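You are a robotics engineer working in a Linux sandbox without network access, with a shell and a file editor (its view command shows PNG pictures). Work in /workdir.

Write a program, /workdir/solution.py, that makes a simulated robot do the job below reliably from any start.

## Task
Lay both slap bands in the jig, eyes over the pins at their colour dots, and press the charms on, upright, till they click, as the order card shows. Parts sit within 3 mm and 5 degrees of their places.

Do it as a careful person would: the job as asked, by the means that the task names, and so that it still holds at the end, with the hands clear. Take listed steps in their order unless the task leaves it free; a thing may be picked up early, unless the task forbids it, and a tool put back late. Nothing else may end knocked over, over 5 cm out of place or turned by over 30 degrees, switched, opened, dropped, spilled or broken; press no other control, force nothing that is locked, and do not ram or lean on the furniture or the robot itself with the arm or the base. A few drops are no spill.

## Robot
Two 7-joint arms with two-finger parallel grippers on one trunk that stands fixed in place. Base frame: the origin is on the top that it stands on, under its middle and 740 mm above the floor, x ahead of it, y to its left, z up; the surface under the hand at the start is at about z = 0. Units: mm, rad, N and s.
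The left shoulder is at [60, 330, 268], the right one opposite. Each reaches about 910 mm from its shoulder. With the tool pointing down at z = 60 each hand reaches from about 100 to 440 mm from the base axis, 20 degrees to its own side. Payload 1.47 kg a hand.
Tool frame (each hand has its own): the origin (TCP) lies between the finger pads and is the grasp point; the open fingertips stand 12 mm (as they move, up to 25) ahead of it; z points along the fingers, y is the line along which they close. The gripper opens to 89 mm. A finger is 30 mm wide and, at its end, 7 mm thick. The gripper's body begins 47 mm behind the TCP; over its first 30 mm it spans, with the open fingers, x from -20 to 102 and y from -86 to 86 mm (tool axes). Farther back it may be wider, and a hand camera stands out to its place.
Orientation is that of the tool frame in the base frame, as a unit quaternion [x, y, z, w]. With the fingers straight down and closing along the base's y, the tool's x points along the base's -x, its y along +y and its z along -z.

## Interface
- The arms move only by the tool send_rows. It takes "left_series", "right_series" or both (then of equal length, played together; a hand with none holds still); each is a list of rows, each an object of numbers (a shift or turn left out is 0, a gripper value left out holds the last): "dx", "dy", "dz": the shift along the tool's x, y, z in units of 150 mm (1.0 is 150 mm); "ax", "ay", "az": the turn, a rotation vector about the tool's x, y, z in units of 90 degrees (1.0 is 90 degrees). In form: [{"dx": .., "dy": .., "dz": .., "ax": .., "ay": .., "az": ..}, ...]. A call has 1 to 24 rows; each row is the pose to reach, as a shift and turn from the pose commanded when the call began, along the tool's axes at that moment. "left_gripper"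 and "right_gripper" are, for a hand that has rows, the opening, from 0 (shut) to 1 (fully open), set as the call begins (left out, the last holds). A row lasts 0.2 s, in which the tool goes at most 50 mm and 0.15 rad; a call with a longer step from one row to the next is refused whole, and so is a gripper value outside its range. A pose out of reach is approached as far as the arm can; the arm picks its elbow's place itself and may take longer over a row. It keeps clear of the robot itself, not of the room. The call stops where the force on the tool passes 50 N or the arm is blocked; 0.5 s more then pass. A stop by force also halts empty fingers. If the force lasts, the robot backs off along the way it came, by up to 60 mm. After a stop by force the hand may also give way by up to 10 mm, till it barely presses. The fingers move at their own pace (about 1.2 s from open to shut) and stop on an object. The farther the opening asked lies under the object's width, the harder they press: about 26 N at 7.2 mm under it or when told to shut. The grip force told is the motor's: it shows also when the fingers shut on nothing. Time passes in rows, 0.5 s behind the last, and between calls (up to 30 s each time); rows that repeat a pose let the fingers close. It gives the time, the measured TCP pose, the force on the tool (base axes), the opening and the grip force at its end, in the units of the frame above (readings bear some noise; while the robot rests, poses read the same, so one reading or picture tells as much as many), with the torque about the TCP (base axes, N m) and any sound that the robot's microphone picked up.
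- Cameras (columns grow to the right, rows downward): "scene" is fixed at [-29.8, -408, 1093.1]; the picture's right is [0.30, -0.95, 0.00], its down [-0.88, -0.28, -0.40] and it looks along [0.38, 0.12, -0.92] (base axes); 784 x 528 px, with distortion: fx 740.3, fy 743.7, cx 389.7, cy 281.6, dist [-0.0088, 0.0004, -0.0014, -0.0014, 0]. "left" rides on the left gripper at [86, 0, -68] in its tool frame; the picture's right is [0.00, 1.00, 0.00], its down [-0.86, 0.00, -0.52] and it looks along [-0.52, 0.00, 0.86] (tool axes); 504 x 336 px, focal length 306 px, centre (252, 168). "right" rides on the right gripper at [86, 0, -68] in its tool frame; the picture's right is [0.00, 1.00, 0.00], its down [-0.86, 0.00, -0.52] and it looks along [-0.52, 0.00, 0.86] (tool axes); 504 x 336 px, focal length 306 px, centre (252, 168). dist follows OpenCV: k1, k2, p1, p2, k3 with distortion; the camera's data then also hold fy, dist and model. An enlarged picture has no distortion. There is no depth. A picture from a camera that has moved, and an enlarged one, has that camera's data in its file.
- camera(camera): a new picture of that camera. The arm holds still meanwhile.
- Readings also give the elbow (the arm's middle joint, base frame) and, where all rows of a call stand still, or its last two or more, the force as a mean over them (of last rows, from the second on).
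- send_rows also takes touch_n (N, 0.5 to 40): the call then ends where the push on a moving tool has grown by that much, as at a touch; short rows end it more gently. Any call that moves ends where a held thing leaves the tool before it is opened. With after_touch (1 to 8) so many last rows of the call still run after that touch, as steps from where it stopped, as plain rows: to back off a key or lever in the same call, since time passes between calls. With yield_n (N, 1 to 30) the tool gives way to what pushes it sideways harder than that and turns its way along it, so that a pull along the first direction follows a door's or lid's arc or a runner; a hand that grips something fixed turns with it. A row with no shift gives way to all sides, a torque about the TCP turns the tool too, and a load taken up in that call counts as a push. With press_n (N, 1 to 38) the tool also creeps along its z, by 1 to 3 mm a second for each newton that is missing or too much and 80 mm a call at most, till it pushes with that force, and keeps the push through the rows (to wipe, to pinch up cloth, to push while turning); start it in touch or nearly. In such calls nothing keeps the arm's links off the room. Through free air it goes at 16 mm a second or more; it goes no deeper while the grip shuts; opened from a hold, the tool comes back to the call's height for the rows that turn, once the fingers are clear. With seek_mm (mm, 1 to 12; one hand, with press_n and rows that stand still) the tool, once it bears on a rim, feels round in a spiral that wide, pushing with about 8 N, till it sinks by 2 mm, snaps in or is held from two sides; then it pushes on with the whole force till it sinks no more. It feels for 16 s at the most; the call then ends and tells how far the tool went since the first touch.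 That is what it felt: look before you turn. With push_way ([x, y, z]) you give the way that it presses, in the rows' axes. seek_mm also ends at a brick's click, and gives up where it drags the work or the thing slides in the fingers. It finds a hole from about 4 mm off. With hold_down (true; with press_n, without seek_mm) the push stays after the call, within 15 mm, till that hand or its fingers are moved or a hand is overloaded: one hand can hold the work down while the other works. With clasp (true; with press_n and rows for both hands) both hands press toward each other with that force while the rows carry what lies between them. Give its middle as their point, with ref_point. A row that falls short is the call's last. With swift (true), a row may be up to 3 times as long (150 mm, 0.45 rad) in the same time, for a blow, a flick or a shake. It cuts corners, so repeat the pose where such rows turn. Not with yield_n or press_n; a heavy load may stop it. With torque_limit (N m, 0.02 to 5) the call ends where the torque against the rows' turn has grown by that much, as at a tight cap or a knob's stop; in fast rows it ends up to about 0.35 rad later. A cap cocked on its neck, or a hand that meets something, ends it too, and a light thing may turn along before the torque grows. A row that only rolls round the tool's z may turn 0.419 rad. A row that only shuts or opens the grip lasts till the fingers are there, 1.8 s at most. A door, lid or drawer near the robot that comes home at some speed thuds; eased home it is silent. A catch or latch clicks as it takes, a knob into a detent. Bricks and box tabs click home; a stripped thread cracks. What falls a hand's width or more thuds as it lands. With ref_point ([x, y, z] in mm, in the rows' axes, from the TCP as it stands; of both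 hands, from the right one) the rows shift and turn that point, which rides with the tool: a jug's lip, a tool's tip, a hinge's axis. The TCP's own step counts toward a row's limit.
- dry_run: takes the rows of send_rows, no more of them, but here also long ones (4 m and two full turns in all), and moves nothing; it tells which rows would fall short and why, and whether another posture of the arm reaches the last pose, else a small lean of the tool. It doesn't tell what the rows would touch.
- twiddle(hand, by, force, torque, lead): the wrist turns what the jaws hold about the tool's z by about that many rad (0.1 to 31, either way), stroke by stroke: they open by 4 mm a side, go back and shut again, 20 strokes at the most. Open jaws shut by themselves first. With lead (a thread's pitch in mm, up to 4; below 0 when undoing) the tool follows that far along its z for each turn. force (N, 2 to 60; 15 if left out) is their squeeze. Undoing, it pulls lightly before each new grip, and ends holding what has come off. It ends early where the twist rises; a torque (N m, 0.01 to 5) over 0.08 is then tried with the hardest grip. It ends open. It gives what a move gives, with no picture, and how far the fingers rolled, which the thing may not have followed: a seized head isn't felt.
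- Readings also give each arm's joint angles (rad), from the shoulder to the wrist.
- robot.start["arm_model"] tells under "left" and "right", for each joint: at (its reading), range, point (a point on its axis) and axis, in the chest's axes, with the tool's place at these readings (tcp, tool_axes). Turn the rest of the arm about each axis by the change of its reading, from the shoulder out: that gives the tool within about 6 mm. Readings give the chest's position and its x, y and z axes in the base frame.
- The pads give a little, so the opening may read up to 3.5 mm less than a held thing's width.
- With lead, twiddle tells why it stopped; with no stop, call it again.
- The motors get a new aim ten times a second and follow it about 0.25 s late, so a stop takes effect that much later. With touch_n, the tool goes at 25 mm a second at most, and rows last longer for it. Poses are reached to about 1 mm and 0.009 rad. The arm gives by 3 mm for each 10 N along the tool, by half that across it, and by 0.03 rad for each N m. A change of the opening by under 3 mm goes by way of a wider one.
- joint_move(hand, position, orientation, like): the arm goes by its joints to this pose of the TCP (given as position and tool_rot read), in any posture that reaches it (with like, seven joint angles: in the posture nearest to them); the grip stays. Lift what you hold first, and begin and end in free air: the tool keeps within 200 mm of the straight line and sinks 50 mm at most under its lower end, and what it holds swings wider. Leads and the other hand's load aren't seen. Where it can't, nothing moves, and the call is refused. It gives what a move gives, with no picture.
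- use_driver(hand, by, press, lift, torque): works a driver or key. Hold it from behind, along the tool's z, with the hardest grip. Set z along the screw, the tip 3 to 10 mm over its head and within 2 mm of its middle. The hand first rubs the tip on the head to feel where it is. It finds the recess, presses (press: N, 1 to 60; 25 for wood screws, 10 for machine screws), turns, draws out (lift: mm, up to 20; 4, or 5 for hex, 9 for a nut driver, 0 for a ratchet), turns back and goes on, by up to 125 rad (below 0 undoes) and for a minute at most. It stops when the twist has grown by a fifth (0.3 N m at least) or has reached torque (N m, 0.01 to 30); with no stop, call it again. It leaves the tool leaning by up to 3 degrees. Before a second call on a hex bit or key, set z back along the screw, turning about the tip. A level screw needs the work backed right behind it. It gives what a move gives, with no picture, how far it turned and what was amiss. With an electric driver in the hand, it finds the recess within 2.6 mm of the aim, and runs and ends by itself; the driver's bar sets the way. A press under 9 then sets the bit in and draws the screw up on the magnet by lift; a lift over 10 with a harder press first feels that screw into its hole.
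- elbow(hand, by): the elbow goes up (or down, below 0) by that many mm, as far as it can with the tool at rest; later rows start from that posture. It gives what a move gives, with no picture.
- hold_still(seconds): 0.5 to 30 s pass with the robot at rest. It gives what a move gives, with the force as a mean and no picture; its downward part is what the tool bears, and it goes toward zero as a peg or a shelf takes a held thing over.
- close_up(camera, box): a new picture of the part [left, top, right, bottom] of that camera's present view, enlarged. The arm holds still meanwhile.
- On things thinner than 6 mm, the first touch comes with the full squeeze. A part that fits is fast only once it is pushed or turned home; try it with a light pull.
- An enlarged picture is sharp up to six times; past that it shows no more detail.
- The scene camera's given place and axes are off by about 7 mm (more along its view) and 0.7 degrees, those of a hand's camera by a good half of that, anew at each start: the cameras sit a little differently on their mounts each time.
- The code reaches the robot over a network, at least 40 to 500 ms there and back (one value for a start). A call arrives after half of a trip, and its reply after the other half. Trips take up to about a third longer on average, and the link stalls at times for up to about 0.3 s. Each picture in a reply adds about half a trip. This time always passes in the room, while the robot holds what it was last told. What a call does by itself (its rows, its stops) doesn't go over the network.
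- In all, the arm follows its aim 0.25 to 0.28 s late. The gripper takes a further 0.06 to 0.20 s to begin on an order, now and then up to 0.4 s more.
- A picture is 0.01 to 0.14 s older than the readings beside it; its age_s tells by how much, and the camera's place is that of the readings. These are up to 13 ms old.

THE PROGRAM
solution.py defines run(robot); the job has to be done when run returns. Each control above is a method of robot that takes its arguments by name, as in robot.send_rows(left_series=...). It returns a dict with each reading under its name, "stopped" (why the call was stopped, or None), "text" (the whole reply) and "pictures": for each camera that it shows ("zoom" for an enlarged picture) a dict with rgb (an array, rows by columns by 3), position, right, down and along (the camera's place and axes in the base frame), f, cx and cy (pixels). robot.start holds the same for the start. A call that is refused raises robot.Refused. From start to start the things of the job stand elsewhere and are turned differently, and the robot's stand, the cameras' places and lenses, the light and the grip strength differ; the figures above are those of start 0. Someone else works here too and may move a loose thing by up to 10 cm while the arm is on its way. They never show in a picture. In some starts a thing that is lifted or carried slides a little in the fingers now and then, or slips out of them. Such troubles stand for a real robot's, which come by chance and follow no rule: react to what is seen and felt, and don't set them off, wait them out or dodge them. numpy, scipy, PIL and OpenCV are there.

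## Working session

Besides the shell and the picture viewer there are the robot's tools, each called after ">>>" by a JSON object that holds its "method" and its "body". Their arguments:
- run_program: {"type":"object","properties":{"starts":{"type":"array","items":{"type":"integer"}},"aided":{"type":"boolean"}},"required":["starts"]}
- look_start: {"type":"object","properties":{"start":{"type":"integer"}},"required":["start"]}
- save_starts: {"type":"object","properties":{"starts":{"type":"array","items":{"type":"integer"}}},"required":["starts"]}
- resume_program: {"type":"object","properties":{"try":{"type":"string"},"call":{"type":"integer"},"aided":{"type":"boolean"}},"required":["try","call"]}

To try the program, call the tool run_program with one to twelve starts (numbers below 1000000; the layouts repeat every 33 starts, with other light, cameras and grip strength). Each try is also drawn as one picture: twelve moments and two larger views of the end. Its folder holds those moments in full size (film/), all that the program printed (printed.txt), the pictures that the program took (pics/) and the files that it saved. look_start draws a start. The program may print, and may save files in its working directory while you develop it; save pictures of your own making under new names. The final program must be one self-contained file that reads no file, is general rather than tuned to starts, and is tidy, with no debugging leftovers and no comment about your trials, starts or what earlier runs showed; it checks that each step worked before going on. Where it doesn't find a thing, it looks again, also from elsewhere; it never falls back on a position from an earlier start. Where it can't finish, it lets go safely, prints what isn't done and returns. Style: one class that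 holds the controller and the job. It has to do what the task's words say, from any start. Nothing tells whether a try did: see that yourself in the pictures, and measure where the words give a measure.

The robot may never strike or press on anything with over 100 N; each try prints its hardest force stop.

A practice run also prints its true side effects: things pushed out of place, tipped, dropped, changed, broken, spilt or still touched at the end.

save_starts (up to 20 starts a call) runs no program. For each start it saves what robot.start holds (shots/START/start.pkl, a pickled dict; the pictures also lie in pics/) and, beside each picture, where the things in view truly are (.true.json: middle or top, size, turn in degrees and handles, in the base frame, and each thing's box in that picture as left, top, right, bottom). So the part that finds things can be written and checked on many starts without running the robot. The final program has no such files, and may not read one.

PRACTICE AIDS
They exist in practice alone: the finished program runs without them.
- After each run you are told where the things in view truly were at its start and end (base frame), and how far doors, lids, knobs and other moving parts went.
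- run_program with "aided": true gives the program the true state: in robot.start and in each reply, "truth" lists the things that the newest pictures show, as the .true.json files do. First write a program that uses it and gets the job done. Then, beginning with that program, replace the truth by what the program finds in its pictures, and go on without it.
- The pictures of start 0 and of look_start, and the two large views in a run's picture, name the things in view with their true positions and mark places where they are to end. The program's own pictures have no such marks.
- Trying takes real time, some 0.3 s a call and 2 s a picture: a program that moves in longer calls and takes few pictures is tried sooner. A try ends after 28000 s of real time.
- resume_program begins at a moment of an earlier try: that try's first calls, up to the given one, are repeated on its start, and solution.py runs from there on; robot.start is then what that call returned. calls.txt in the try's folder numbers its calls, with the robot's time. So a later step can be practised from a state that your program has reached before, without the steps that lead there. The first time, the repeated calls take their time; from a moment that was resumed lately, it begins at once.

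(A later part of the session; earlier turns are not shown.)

```bash
cd /workdir/runs/011_start9; grep "^seated\|^held\|Setback" log.txt | cut -c1-60 | paste - - | head -20; grep -n "   charm" log.txt | sed -n '1,60p' | cut -c1-110; grep -n "snap" log.txt | cut -c1-330 | head -16
```

```text
Setback: the move ended early: stopped in row 4 (right hand)	held 0.9510467047103778
seated [0.23 0.13 0.19] -0.1	held 0.8464221855608068
seated [-0.14  0.13  0.17] -0.7	Setback: the fingers came down on something
held 0.7311398080749408	seated [ 0.38 -0.52  0.49] -14.2
held 0.9149031509005933	seated [0.57 0.56 1.16] -0.2
held 0.9220301842022707	seated [-0.2  -0.22  0.14] -0.1
held 0.8944147669490206	seated [-1.06  0.08 -1.43] -0.0
held 0.9153151458018827	seated [-1.   -0.05 -0.5 ] -0.0
held 0.8581986549453254	seated [ 0.68 -0.15  1.65] 0.2
held 0.9594718890917507	seated [-0.39 -0.32  0.44] -0.2
held 0.8474230418332324	seated [-0.14  0.41  0.2 ] -0.1
held 0.8751771647245639	seated [ 0.76 -0.22  1.03] 0.0
held 0.9479694912115756	seated [-0.78 -0.38  1.72] -0.2
Setback: the move ended early: stopped in row 11 (left hand)	held 0.9421162310010481
seated [-0.04 -0.01  1.41] -0.0	held 0.9364817925624905
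seated [-0.3   0.12  2.09] -1.3	
172:   charm 2 466.3 -533.3 19.8 y-0.61 t0.0 s0.984 rim0.99 k1.017 [-0.06 -0.18]
174:   charm 0 308.4 -580.7 10.4 y81.16 t0.0 s0.988 rim0.84 k1.016 [-0.02 -0.01]
176:   charm 5 447.5 -600.0 10.3 y40.71 t30.5 s0.990 rim0.98 k1.048 [ 0.05 -0.05]
190:   charm 2 466.2 -533.4 19.9 y-0.71 t0.0 s0.984 rim0.99 k1.017 [-0.05 -0.16]
201:   charm 2 419.5 -469.8 21.7 y-56.72 t0.0 s0.984 rim1.00 k1.016 [-0.06 -0.15]
203:   charm 8 410.3 -418.6 19.2 y-35.12 t0.0 s0.988 rim1.00 k1.042 [0.07 0.04]
208:   charm 0 491.4 -412.4 17.8 y66.86 t0.0 s0.990 rim0.91 k1.016 [-0.03  0.07]
210:   charm 2 419.8 -469.9 20.1 y-56.77 t0.0 s0.984 rim1.00 k1.015 [-0.05 -0.13]
212:   charm 5 451.1 -603.3 6.9 y41.16 t30.6 s0.993 rim1.00 k1.056 [-0.13 -0.13]
215:   charm 2 297.1 -496.5 9.1 y-109.13 t0.0 s0.981 rim1.00 k1.024 [ 0.04 -0.09]
221:   charm 2 468.7 -532.9 20.2 y-0.72 t0.0 s0.983 rim1.00 k1.016 [-0.08  0.08]
226:   charm 1 535.3 253.1 6.1 y143.82 t0.0 s0.972 rim0.97 k0.993 [-0.1   0.06]
228:   charm 6 521.7 76.3 5.6 y46.34 t0.0 s0.974 rim0.97 k1.057 [ 0.12 -0.01]
230:   charm 4 308.8 140.5 19.3 y57.46 t0.0 s0.971 rim0.96 k1.065 [-0.  0.]
232:   charm 1 355.3 207.2 18.1 y-130.27 t0.0 s0.972 rim1.00 k0.984 [0.03 0.01]
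233:   charm 7 301.6 207.2 18.5 y-63.67 t0.0 s0.972 rim1.00 k1.048 [0.13 0.04]
241:   charm 4 284.1 94.5 16.0 y-86.76 t0.0 s0.960 rim0.93 k1.097 [ 0.04 -0.02]
246:   charm 4 284.1 94.4 15.4 y-86.71 t0.0 s0.960 rim0.93 k1.097 [ 0.05 -0.01]
253:   charm 3 485.3 -58.1 5.9 y110.49 t0.0 s0.987 rim0.94 k1.000 [ 0.18 -0.16]
257:   charm 8 414.1 -419.6 17.2 y-36.99 t0.0 s0.987 rim1.00 k1.048 [ 0.22 -0.07]
258:   charm 2 424.2 -472.5 15.8 y-56.76 t0.0 s0.984 rim1.00 k1.024 [-0.09 -0.03]
259:   charm 0 498.6 -418.9 8.2 y68.21 t0.0 s0.985 rim0.96 k1.088 [ 0.51 -0.07]
281:   charm 4 283.6 94.7 14.3 y-86.26 t0.0 s0.969 rim0.89 k1.040 [ 0.03 -0.04]
284:   charm 4 283.7 94.9 15.7 y-86.32 t0.0 s0.966 rim0.86 k1.032 [ 0.03 -0.02]
300:   charm 0 495.8 -414.2 16.6 y66.89 t0.0 s0.989 rim1.00 k1.016 [0.04 0.08]
301:   charm 8 416.0 -423.9 10.5 y141.79 t0.0 s0.987 rim1.00 k1.065 [ 0.16 -0.03]
311:   charm 3 483.9 -62.2 8.9 y110.14 t0.0 s0.988 rim0.99 k1.000 [ 0.1  -0.08]
332:   charm 4 284.2 95.6 17.0 y129.77 t0.0 s0.953 rim0.94 k1.155 [0.07 0.06]
354:   charm 8 410.8 -418.8 17.6 y145.28 t0.0 s0.983 rim0.98 k1.048 [ 0.09 -0.11]
361:   charm 4 308.6 140.7 16.4 y130.12 t0.0 s0.947 rim0.94 k1.162 [0.05 0.06]
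382:   charm 6 518.5 77.9 10.2 y47.07 t0.0 s0.975 rim0.96 k1.056 [0.08 0.03]
403:   charm 0 491.4 -414.3 17.8 y66.95 t0.0 s0.990 rim0.93 k1.016 [-0.01  0.01]
412:   charm 0 491.0 -414.2 17.9 y66.96 t0.0 s0.988 rim0.99 k1.024 [0.05 0.01]
437:   charm 2 420.5 -471.1 18.4 y-56.83 t0.0 s0.984 rim1.00 k1.028 [ 0.18 -0.02]
457:   charm 2 296.6 -495.8 10.4 y-109.07 t0.0 s0.987 rim1.00 k1.026 [ 0.17 -0.07]
477:   charm 7 302.3 208.1 18.0 y-63.07 t0.0 s0.983 rim1.00 k1.045 [0.13 0.02]
500:   charm 1 355.0 207.9 17.2 y-129.81 t0.0 s0.973 rim0.99 k0.990 [-0.09  0.05]
523:   charm 2 468.5 -534.1 18.7 y-0.62 t0.0 s0.983 rim0.99 k1.026 [ 0.14 -0.06]
544:   charm 0 309.3 -580.6 10.9 y81.31 t0.0 s0.988 rim0.92 k1.011 [-0.04  0.  ]
549:   charm 0 309.2 -580.0 10.7 y81.27 t0.0 s0.987 rim0.90 k1.027 [ 0.02 -0.05]
552:   charm 0 309.3 -580.7 10.7 y81.13 t0.0 s0.988 rim0.93 k1.017 [-0.03 -0.  ]
556:   charm 0 308.7 -580.1 10.9 y81.30 t0.0 s0.988 rim1.00 k1.020 [0.07 0.01]
580:   charm 5 447.4 -601.3 14.1 y44.12 t18.2 s0.988 rim0.99 k1.050 [-0.56 -0.46]
592:   charm 5 415.2 -80.4 10.1 y157.25 t0.0 s0.987 rim0.97 k1.046 [-0.03  0.02]
613:   charm 1 533.4 251.6 9.9 y143.82 t0.0 s0.971 rim0.97 k0.992 [-0.03  0.05]
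651:   charm 8 418.8 -390.5 15.1 y-28.53 t0.0 s0.984 rim0.98 k1.049 [0.1  0.03]
673:   charm 1 518.7 193.5 -10.4 y174.45 t0.0 s0.971 rim0.72 k1.031 [ 0.56 -0.72]
689:   charm 4 264.1 -243.2 31.5 y-31.41 t0.0 s0.971 rim0.97 k1.098 [ 0.01 -0.01]
691:   charm 8 422.0 -392.5 15.4 y-33.09 t0.0 s0.984 rim0.97 k1.049 [0.07 0.03]
693:   charm 7 263.3 -186.7 30.9 y-89.42 t0.0 s0.978 rim1.00 k1.023 [ 0.09 -0.14]
694:   charm 4 264.2 -243.2 31.6 y-31.43 t0.0 s0.971 rim0.98 k1.098 [-0.02 -0.  ]
696:   charm 0 336.2 -242.5 32.7 y-89.52 t0.0 s0.989 rim0.95 k1.024 [0.03 0.01]
699:   charm 2 335.4 -186.1 31.9 y-89.14 t0.0 s0.982 rim0.99 k1.032 [ 0.07 -0.06]
704:   charm 8 422.0 -392.5 15.2 y-28.06 t0.0 s0.984 rim0.99 k1.048 [0.09 0.03]
722:   charm 5 265.2 -103.5 32.7 y-89.40 t0.0 s0.987 rim0.99 k1.040 [-0.04 -0.04]
723:   charm 6 265.1 -131.5 31.9 y-89.71 t0.0 s0.976 rim0.96 k1.041 [ 0.14 -0.01]
725:   charm 4 263.9 -75.2 30.8 y-90.14 t0.0 s0.962 rim0.97 k1.113 [ 0.03 -0.05]
727:   charm 8 423.9 -392.2 17.8 y150.60 t0.0 s0.986 rim0.99 k1.042 [ 0.14 -0.17]
729:   charm 7 266.2 -187.6 33.2 y-89.37 t0.0 s0.983 rim1.00 k1.040 [ 0.06 -0.03]
730:   charm 4 265.4 -244.3 30.5 y-31.48 t0.0 s0.963 rim0.97 k1.121 [-0.01 -0.01]
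323:#347 t315.0 bring_charm/press_charm R6 [338.1, -213.9, 51.6] F[-0.3, -3.0, 2.2] w20.3 {'touch_n': 14.0} ['heard: snap', "stopped in row 6 (right hand): the force on the tool changed by as much as was asked; the commanded pose now lies on the row's line, as far along as the tool got"]
345:#367 t335.9 bring_charm/press_charm R6 [265.6, -72.2, 51.8] F[1.9, -0.5, -1.2] w20.0 {'touch_n': 14.0} ['heard: snap', "stopped in row 6 (right hand): the force on the tool changed by as much as was asked; the commanded pose now lies on the row's line, as far along as the tool got"]
373:#394 t368.2 bring_charm/press_charm R6 [265.7, -235.0, 50.3] F[-0.2, -7.9, 10.4] w19.7 {'touch_n': 14.0} ['heard: snap']
394:#413 t391.2 bring_charm/press_charm R6 [266.7, -127.8, 52.7] F[1.4, -0.2, 1.6] w20.1 {'touch_n': 14.0} ['heard: snap', "stopped in row 6 (right hand): the force on the tool changed by as much as was asked; the commanded pose now lies on the row's line, as far along as the tool got"]
428:#446 t425.6 bring_charm/press_charm R6 [338.7, -74.6, 52.3] F[0.3, 0.3, 1.8] w19.9 {'touch_n': 14.0} ['heard: snap', "stopped in row 6 (right hand): the force on the tool changed by as much as was asked; the commanded pose now lies on the row's line, as far along as the tool got"]
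448:#464 t445.1 bring_charm/press_charm R6 [338.6, -185.2, 52.8] F[0.4, -0.3, 1.0] w20.0 {'touch_n': 14.0} ['heard: snap', "stopped in row 6 (right hand): the force on the tool changed by as much as was asked; the commanded pose now lies on the row's line, as far along as the tool got"]
468:#482 t464.4 bring_charm/press_charm R6 [338.3, -129.0, 51.9] F[1.3, -2.1, 0.0] w20.2 {'touch_n': 14.0} ['heard: snap', "stopped in row 6 (right hand): the force on the tool changed by as much as was asked; the commanded pose now lies on the row's line, as far along as the tool got"]
491:#503 t486.4 bring_charm/press_charm R6 [266.1, -183.8, 52.6] F[2.3, -4.0, 0.3] w19.7 {'touch_n': 14.0} ['heard: snap', "stopped in row 6 (right hand): the force on the tool changed by as much as was asked; the commanded pose now lies on the row's line, as far along as the tool got"]
514:#524 t510.1 bring_charm/press_charm R6 [337.9, -102.0, 51.0] F[3.2, 0.0, 1.0] w19.9 {'touch_n': 14.0} ['heard: snap', "stopped in row 6 (right hand): the force on the tool changed by as much as was asked; the commanded pose now lies on the row's line, as far along as the tool got"]
535:#543 t531.6 bring_charm/press_charm R6 [267.8, -156.6, 53.8] F[0.3, -0.9, 1.1] w20.0 {'touch_n': 14.0} ['heard: snap', "stopped in row 6 (right hand): the force on the tool changed by as much as was asked; the commanded pose now lies on the row's line, as far along as the tool got"]
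571:#580 t572.5 bring_charm/press_charm R6 [338.2, -234.6, 51.6] F[1.3, -3.0, 1.2] w20.2 {'touch_n': 14.0} ['heard: snap', "stopped in row 6 (right hand): the force on the tool changed by as much as was asked; the commanded pose now lies on the row's line, as far along as the tool got"]
603:#613 t612.3 bring_charm/press_charm R6 [266.7, -102.1, 50.6] F[-0.4, -0.1, 1.1] w20.1 {'touch_n': 14.0} ['heard: snap', "stopped in row 5 (right hand): the force on the tool changed by as much as was asked; the commanded pose now lies on the row's line, as far along as the tool got"]
762:#751 t709.5 bring_charm/press_charm L6 [337.7, -159.1, 53.1] F[-1.1, 2.4, 9.8] w20.0 {'touch_n': 14.0} ['heard: snap']
789:#776 t742.0 bring_charm/press_charm R6 [265.4, -214.4, 52.7] F[2.7, -0.5, 0.2] w20.2 {'touch_n': 14.0} ['heard: snap', "stopped in row 6 (right hand): the force on the tool changed by as much as was asked; the commanded pose now lies on the row's line, as far along as the tool got"]
```

```bash
cd /workdir; df -h . | tail -1; du -sh runs/* | tail -15; wc -l src/*.py; cat dev/build.sh; cat dev/tail.py
```

```text
/dev/vda        252G  2.1G   80G   3% /
5.4M	runs/009_start16
5.5M	runs/009_start19
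5.5M	runs/009_start28
5.7M	runs/009_start34
5.6M	runs/009_start4
5.3M	runs/009_start6
23M	runs/010_start0
23M	runs/010_start13
24M	runs/010_start16
23M	runs/010_start19
22M	runs/010_start28
22M	runs/010_start34
23M	runs/010_start4
22M	runs/010_start6
230M	runs/011_start9
  121 src/a_head.py
  151 src/b_vision.py
  110 src/c_survey.py
  103 src/d_card.py
  124 src/e_charm.py
  227 src/f_ctrl.py
  168 src/g_find.py
  370 src/h_job.py
 1374 total
#!/bin/bash
cd /workdir; cat src/[a-h]_*.py > solution.py
[ "$1" = final ] || cat dev/tail.py >> solution.py
python3 -c "import ast;ast.parse(open('solution.py').read())" && wc -l solution.py


# ---- development recorder ----
import pickle as _pk, sys as _sys, time as _time, traceback as _tb
_log=None
def _six(T): return ' '.join(f'{v:.1f}' for v in [*T[:3,3]])+f' y{np.degrees(heading(T)):.2f} t{np.degrees(min(tilt(T),np.pi-tilt(T))):.1f}'
class _Rec:
    def __init__(s,robot):
        s.r=robot;s.start=robot.start;s.Refused=robot.Refused;s.f=open('rec.pkl','wb');s.n=0;s.t0=_time.time();_pk.dump(('start',{},dict(robot.start)),s.f)
    def __getattr__(s,name):
        def call(**k):
            s.n+=1;st=[f.name for f in _tb.extract_stack()[:-1] if f.name not in('play','move','look','run','step','<genexpr>','<listcomp>')][-2:]
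            try: r=getattr(s.r,name)(**k)
            except s.Refused as x:
                print(f'#{s.n} {name} REFUSED {x}');_pk.dump((name,k,str(x)),s.f);raise
            _pk.dump((name,k,{a:b for a,b in dict(r).items()}),s.f);s.f.flush()
            ex=[l[:260] for l in r['text'].split('\n') if l and not l.startswith(('time','left_','right_','chest','head')) and 'allow a turn' not in l]
            if name=='send_rows':
                o={a:b for a,b in k.items() if 'series' not in a}
                print(f"#{s.n} t{r['time']} {'/'.join(st)} "+' '.join(f"{h[0].upper()}{len(k[h+'_series'])} {r[h+'_position']} F{r[h+'_wrist_force']} w{r[h+'_width']}" for h in SIDE if h+'_series' in k),{a.split('_')[-1] if 'grip' in a else a:round(b,2) for a,b in o.items()} or '',ex or '')
            elif name=='dry_run':
                if 'short' in r['text']: print(f'#{s.n} dry',ex)
            else: print(f"#{s.n} pic {'/'.join(st)} {k.get('camera')} {k.get('box')}")
            return r
        return call
_fit,_size=fit,size_up
def fit(views,model,*a,**k):
    r=_fit(views,model,*a,**k);who=_sys._getframe(1).f_code.co_name
    if who not in('fit_charm','size_up','read_design','<listcomp>','<genexpr>','locate_band','locate_jig'):
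        print(f"   fit {who} {'JIG' if model is JIG else 'BAND' if model is BAND else 'charm'} {_six(r.pose)} d{np.round(carry(inv(a[0]),r.pose[:3,3]),1)} s{r.score:.2f} {np.round(r.agree,1).tolist()}"+(f' seat {_six(r.seat)}' if k.get('calibrate') else ''))
    return r
def size_up(view,charm):
    r=_size(view,charm);print(f"   charm {[d is charm.design for d in _job.designs].index(True)} {_six(r.pose)} s{r.score:.3f} rim{r.rim:.2f} k{r.printed[0,0]:.3f} {np.round(r.printed[:2,3],2)}");return r
def run(robot):
    global _job
    out=_sys.stdout;_sys.stdout=open('log.txt','w',buffering=1);t0=_time.time()
    try:
        _job=Bracelets(_Rec(robot));_job.run()
    except Exception:
        print(_tb.format_exc())
    print('real',round(_time.time()-t0),'sim',_job.now['time'])
    _sys.stdout=out
    L=open('log.txt').read().split('\n');print('\n'.join(l[:150] for l in L[:-3] if l.startswith(('Setback','While')))[-500:]);print('\n'.join(L[-3:]))
```

```bash
cd /workdir; cat src/a_head.py src/b_vision.py
```

```text
"""Lays two slap bands in their jig and presses charms onto them as the order card shows.

Everything is found with the two hand cameras. Lengths are in mm, angles in rad, poses are 4 x 4
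matrices in the base frame. The x axis of the jig and of a band runs from the eye to the far end;
the y axis of a charm points to the top of its sign. The origin of each lies in its top face.
"""
from itertools import combinations, product
from types import SimpleNamespace as Thing

import cv2
import numpy as np
from numpy import radians as rad
from numpy.linalg import inv, norm
from scipy import ndimage
from scipy.spatial.transform import Rotation

SIDE = {'left': 1, 'right': -1}
PICTURE = np.array([504, 336])

JIG_TOP = 20.0
LANES = (36.0, -36.0)
EYE_X = -104.0
STUDS_X = -76.0 + 28.0 * np.arange(7)
DOTS = np.array([[-128.0, y, 0.0] for y in LANES])
GUIDES = np.array([[108.0, y + side * 16.8, 2.5] for y in LANES for side in (1, -1)])
BAND_THICK, BAND_WIDTH, REST_TOP = 3.0, 25.0, 16.0
CHARM_THICK, CHARM_WIDTH, BOARD_TOP = 10.0, 20.0, 7.0


# ---------------------------------------------------------------- geometry

def wrap(angle, period=2 * np.pi):
    return (angle + period / 2) % period - period / 2


def frame(shift=(0, 0, 0), turn=(0, 0, 0)):
    pose = np.eye(4)
    pose[:3, :3] = Rotation.from_rotvec(turn).as_matrix()
    pose[:3, 3] = shift
    return pose


def level(place, yaw):
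    return frame(place, (0, 0, yaw))


def tool(place, yaw, pitch=0.0):
    """A tool that points down, with its camera on the side that yaw names."""
    return level(place, yaw) @ frame(turn=(np.pi, 0, 0)) @ frame(turn=(0, pitch, 0))


def heading(pose):
    return np.arctan2(pose[1, 0], pose[0, 0])


def tilt(pose):
    return np.arccos(np.clip(pose[2, 2], -1, 1))


def turn_between(a, b):
    return Rotation.from_matrix(a[:3, :3].T @ b[:3, :3]).as_rotvec()


def carry(pose, points):
    return np.asarray(points, float) @ pose[:3, :3].T + pose[:3, 3]


def raised(pose, by):
    return frame((0, 0, by)) @ pose


def lattice(xs, ys, zs):
    return np.array(list(product(xs, ys, zs)), float)


def ring(x, y, z, radius, angles=np.arange(0, 360, 10)):
    a = rad(angles)
    return np.c_[x + radius * np.cos(a), y + radius * np.sin(a), np.full(len(a), z)]


def tip_reach(opening):
    """How far the fingertips stand ahead of the TCP."""
    return np.sqrt(55.0 ** 2 - ((opening - 18.0) / 2) ** 2) - 29.6


def finger_corners(opening, side):
    """A convex body around one finger, in tool axes."""
    inner, tip = opening / 2, tip_reach(opening)
    return np.vstack([lattice((-15, 15), (side * inner, side * (inner + thick)), [tip - back])
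                      for back, thick in ((0, 7), (28, 15), (62, 34))])


# ---------------------------------------------------------------- shapes of the parts

def outline(points, hole=False, convex=True, weight=1.0, crease=False):
    """An outline where the thing's own colour ends or, for a crease, where the colour changes at all."""
    return Thing(points=np.asarray(points, float), sign=-1 if hole else 1, convex=convex, weight=weight, crease=crease)


def band_corners():
    quarter = np.arange(0, 91, 15)
    corners = ((1, 1, 8.5, 0), (-1, 1, 6.0, 90), (-1, -1, 6.0, 180), (1, -1, 8.5, 270))
    return np.vstack([ring(sx * (115 - r), sy * (BAND_WIDTH / 2 - r), z, r, a + quarter)
                      for sx, sy, r, a in corners for z in (-0.3, 0.3 - BAND_THICK)])


def stud_outline(x):
    return outline(np.vstack([ring(x, 0, 3.6, 2.75), ring(x, 0, 5.0, 1.6)]), hole=True)


JIG = Thing(body=lattice(np.arange(-120, 121, 16), (-66, -8, 8, 66), [0]),
            parts=[outline(lattice((-139.7, 139.7), (-74.7, 74.7), (-0.5, -19.5)), weight=0.4)]
            + [outline(ring(*dot, 6.0), hole=True) for dot in DOTS]
            + [outline(guide + lattice((-3.9, 3.9), (-3.5, 3.5), (-2.5, 2.3)), hole=True) for guide in GUIDES])
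BAND = Thing(body=lattice(np.arange(-90, 107, 7), (-7, 7), [0]),
             parts=[outline(band_corners()), outline(ring(EYE_X, 0, -1.5, 3.0), hole=True)]
             + [stud_outline(x) for x in STUDS_X])
RIM = Thing(body=ring(0, 0, 0, 8.3),
            parts=[outline(np.vstack([ring(0, 0, z, r, np.arange(0, 360, 5)) for z, r in ((0, 9), (-1, 10), (-9.4, 10))]),
                           crease=True),
                   outline(ring(0, 0, 0, 9, np.arange(0, 360, 5)), weight=0.5, crease=True)])


# ---------------------------------------------------------------- pictures

def project(view, points):
    """Pixel places and depths of points given in the base frame."""
    seen = carry(inv(view.eye), points)
    depth = np.maximum(seen[..., 2], 1.0)
    return seen[..., :2] / depth[..., None] * view.f + view.centre, depth


def ground(view, pixels, z):
    """Where the rays of these pixels meet the level z."""
    flat = (np.asarray(pixels, float) - view.centre) / view.f
    rays = np.concatenate([flat, np.ones_like(flat[..., :1])], -1) @ view.eye[:3, :3].T
    return view.eye[:3, 3] + rays * (z - view.eye[2, 3]) / np.minimum(rays[..., 2:], -1e-3)


def sample(image, pixels):
    pixels = np.asarray(pixels, np.float32)
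    rows = pixels if pixels.ndim == 3 else pixels.reshape(1, -1, 2)
    values = cv2.remap(image, rows, None, cv2.INTER_LINEAR)
    return values.reshape(pixels.shape[:-1] + image.shape[2:])


def visible(view, pixels):
    return sample(view.clear, pixels) > 0.99


def hide(view, points, margin=2.0):
    """Leaves the convex body with these corners out of all later measurements in this view."""
    pixels, depth = project(view, points)
    rim = np.vstack([pixels + np.outer(margin * view.f / depth, way) for way in product((-1, 1), repeat=2)])
    cv2.fillConvexPoly(view.clear, cv2.convexHull(np.clip(rim, -3e4, 3e4).astype(np.int32)), 0.0)


SHADED = np.float32([1, 1, 1, 2.5])


def tint(rgb):
    """Colour coordinates in which shade counts for little (and for more, once multiplied by SHADED)."""
    rgb = np.asarray(rgb, np.float32) + 10
    total = rgb.sum(-1, keepdims=True)
    return np.concatenate([rgb / total, 0.07 * np.log(total)], -1)


def make_view(picture, correction):
    axes = Rotation.from_matrix(np.c_[picture['right'], picture['down'], picture['along']])
    told = frame(picture['position'], axes.as_rotvec())
    rgb = np.asarray(picture['rgb'], np.float32)
    return Thing(rgb=rgb, tint=tint(cv2.GaussianBlur(rgb, (0, 0), 0.6)), told=told, eye=told @ correction,
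                 f=picture['f'], centre=np.array([picture['cx'], picture['cy']]) - 0.5,
                 clear=np.ones(rgb.shape[:2], np.float32))


def trace(view, pose, part):
    """Points along a part's outline as this view sees it, and its directions there (object frame)."""
    eye = carry(inv(pose), view.eye[:3, 3])
    points = part.points
    if part.convex:
        shadow = (points[:, :2] - eye[:2]) / np.maximum(eye[2] - points[:, 2:], 1.0) * 100
        points = points[cv2.convexHull(shadow.astype(np.float32), returnPoints=False)[:, 0]]
    steps = np.roll(points, -1, 0) - points
    lengths = norm(steps, axis=1) + 1e-9
    run = np.r_[0, np.cumsum(lengths)]
    count = int(np.clip(run[-1] * view.f / norm(eye - points.mean(0)) / 2.5, 12, 240))
    at = (np.arange(count) + 0.5) * run[-1] / count
    index = np.searchsorted(run, at) - 1
    ways = steps[index] / lengths[index, None]
    return points[index] + ways * (at - run[index])[:, None], ways * part.sign


def find_edges(view, pose, model, reach):
    """Looks across the model's outlines, up to reach mm, for the place where its colour ends."""
    pixels, _ = project(view, carry(pose, model.body))
    pixels = pixels[visible(view, pixels)]
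    if len(pixels) < 3:
        return None
    colour = np.median(sample(view.tint, pixels), 0)
    traces = [trace(view, pose, part) for part in model.parts]
    points, ways = (np.vstack(column) for column in zip(*traces))
    parts = np.repeat(np.arange(len(traces)), [len(t[0]) for t in traces])
    pixels, depth = project(view, carry(pose, points))
    along = project(view, carry(pose, points + 0.1 * ways))[0] - pixels
    normals = np.c_[-along[:, 1], along[:, 0]] / (norm(along, axis=1, keepdims=True) + 1e-9)
    scale = view.f / depth
    span = np.maximum(reach * scale, 2.5)
    offsets = np.linspace(-1.4, 1.4, 29)
    lines = pixels[:, None] + normals[:, None] * (span[:, None] * offsets)[..., None]
    keep = visible(view, lines[:, 7:22]).all(1)
    if keep.sum() < 8:
        return None
    colours = sample(view.tint, lines[keep])
    rise = ndimage.gaussian_filter1d(np.minimum(norm(colours - colour, axis=2), 0.3), 1.3, axis=1, order=1)
    change = norm(ndimage.gaussian_filter1d(colours * SHADED, 1.3, axis=1, order=1), axis=2)
    rise = np.where(np.array([part.crease for part in model.parts])[parts[keep], None], change, rise)
    rise *= ndimage.minimum_filter1d(visible(view, lines[keep]), 5, axis=1)
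    best = 4 + np.argmax((rise * (1 - 0.3 * offsets ** 2))[:, 4:-4], 1)
    before, peak, after = (rise[np.arange(len(best)), best + k] for k in (-1, 0, 1))
    between = np.clip(0.5 * (before - after) / np.minimum(before - 2 * peak + after, -1e-9), -1, 1)
    found = pixels[keep] + normals[keep] * ((offsets[best] + 0.1 * between) * span[keep])[:, None]
    return Thing(view=view, points=points[keep], normals=normals[keep], found=found, parts=parts[keep],
                 scale=scale[keep], span=span[keep], sharp=peak > 0.004)


def fit(views, model, guess, spread, reaches=(6, 4, 2.5, 1.5, 1, 0.7), calibrate=False):
    """Fits a part's pose to its outlines in the views.

    spread tells how far the pose may lie from the guess (three shifts and three turns in the part's
    axes, the turns in degrees). With calibrate, the camera's seat on its mount is fitted too.
    The result holds the share of each outline that agrees with the pictures.
    """
    prior = np.r_[spread[:3], rad(spread[3:]), 0.5, [3.0] * 3 * calibrate, [0.01] * 3 * calibrate]
    weights = np.array([part.weight for part in model.parts])
    state = np.zeros(len(prior))

    def unpack(x):
        seat = frame(x[7:10], x[10:]) if calibrate else np.eye(4)
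        return guess @ frame(x[:3], x[3:6]), seat

    def misses(x):
        pose, seat = unpack(x)
        result = []
        for e, eye in edges:
            seen = carry(inv(eye @ seat) @ pose, e.points)
            pixels = seen[:, :2] / seen[:, 2:] * e.view.f + e.view.centre
            result.append(((pixels - e.found) * e.normals).sum(1) + x[6])
        return np.concatenate(result)

    for reach in reaches:
        pose, seat = unpack(state)
        edges = [(find_edges(Thing(**{**vars(v), 'eye': v.eye @ seat}), pose, model, reach), v.eye) for v in views]
        edges = [(e, eye) for e, eye in edges if e]
        if not edges:
            return Thing(pose=guess, seat=np.eye(4), agree=np.zeros(len(weights)), seen=np.zeros(len(weights)), score=0.0)
        parts, scale, span, sharp = (np.concatenate([getattr(e, name) for e, _ in edges])
                                     for name in ('parts', 'scale', 'span', 'sharp'))
        trust = sharp * weights[parts] / (0.8 ** 2 + (0.15 * scale) ** 2)
        miss = misses(state)
        slopes = np.stack([misses(state + 1e-3 * step) - miss for step in np.diag(prior)], 1) * 1e3
        change = np.zeros(len(prior))
        for width in (0.8, 0.4, 0.25, 0.2):
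            weight = trust / (1 + ((miss + slopes @ change) / (width * span)) ** 2)
            change = -np.linalg.solve(slopes.T * weight @ slopes + np.eye(len(prior)),
                                      slopes.T * weight @ miss + state / prior)
        state = state + change * prior
    good = sharp & (np.abs(misses(state)) < 0.7 + 0.3 * scale)
    seen = np.bincount(parts, minlength=len(weights))
    agree = np.bincount(parts, good, len(weights)) / np.maximum(seen, 1)
    pose, seat = unpack(state)
    return Thing(pose=pose, seat=seat, agree=agree, seen=seen, score=float(np.average(agree, weights=np.minimum(seen, 12))))
```

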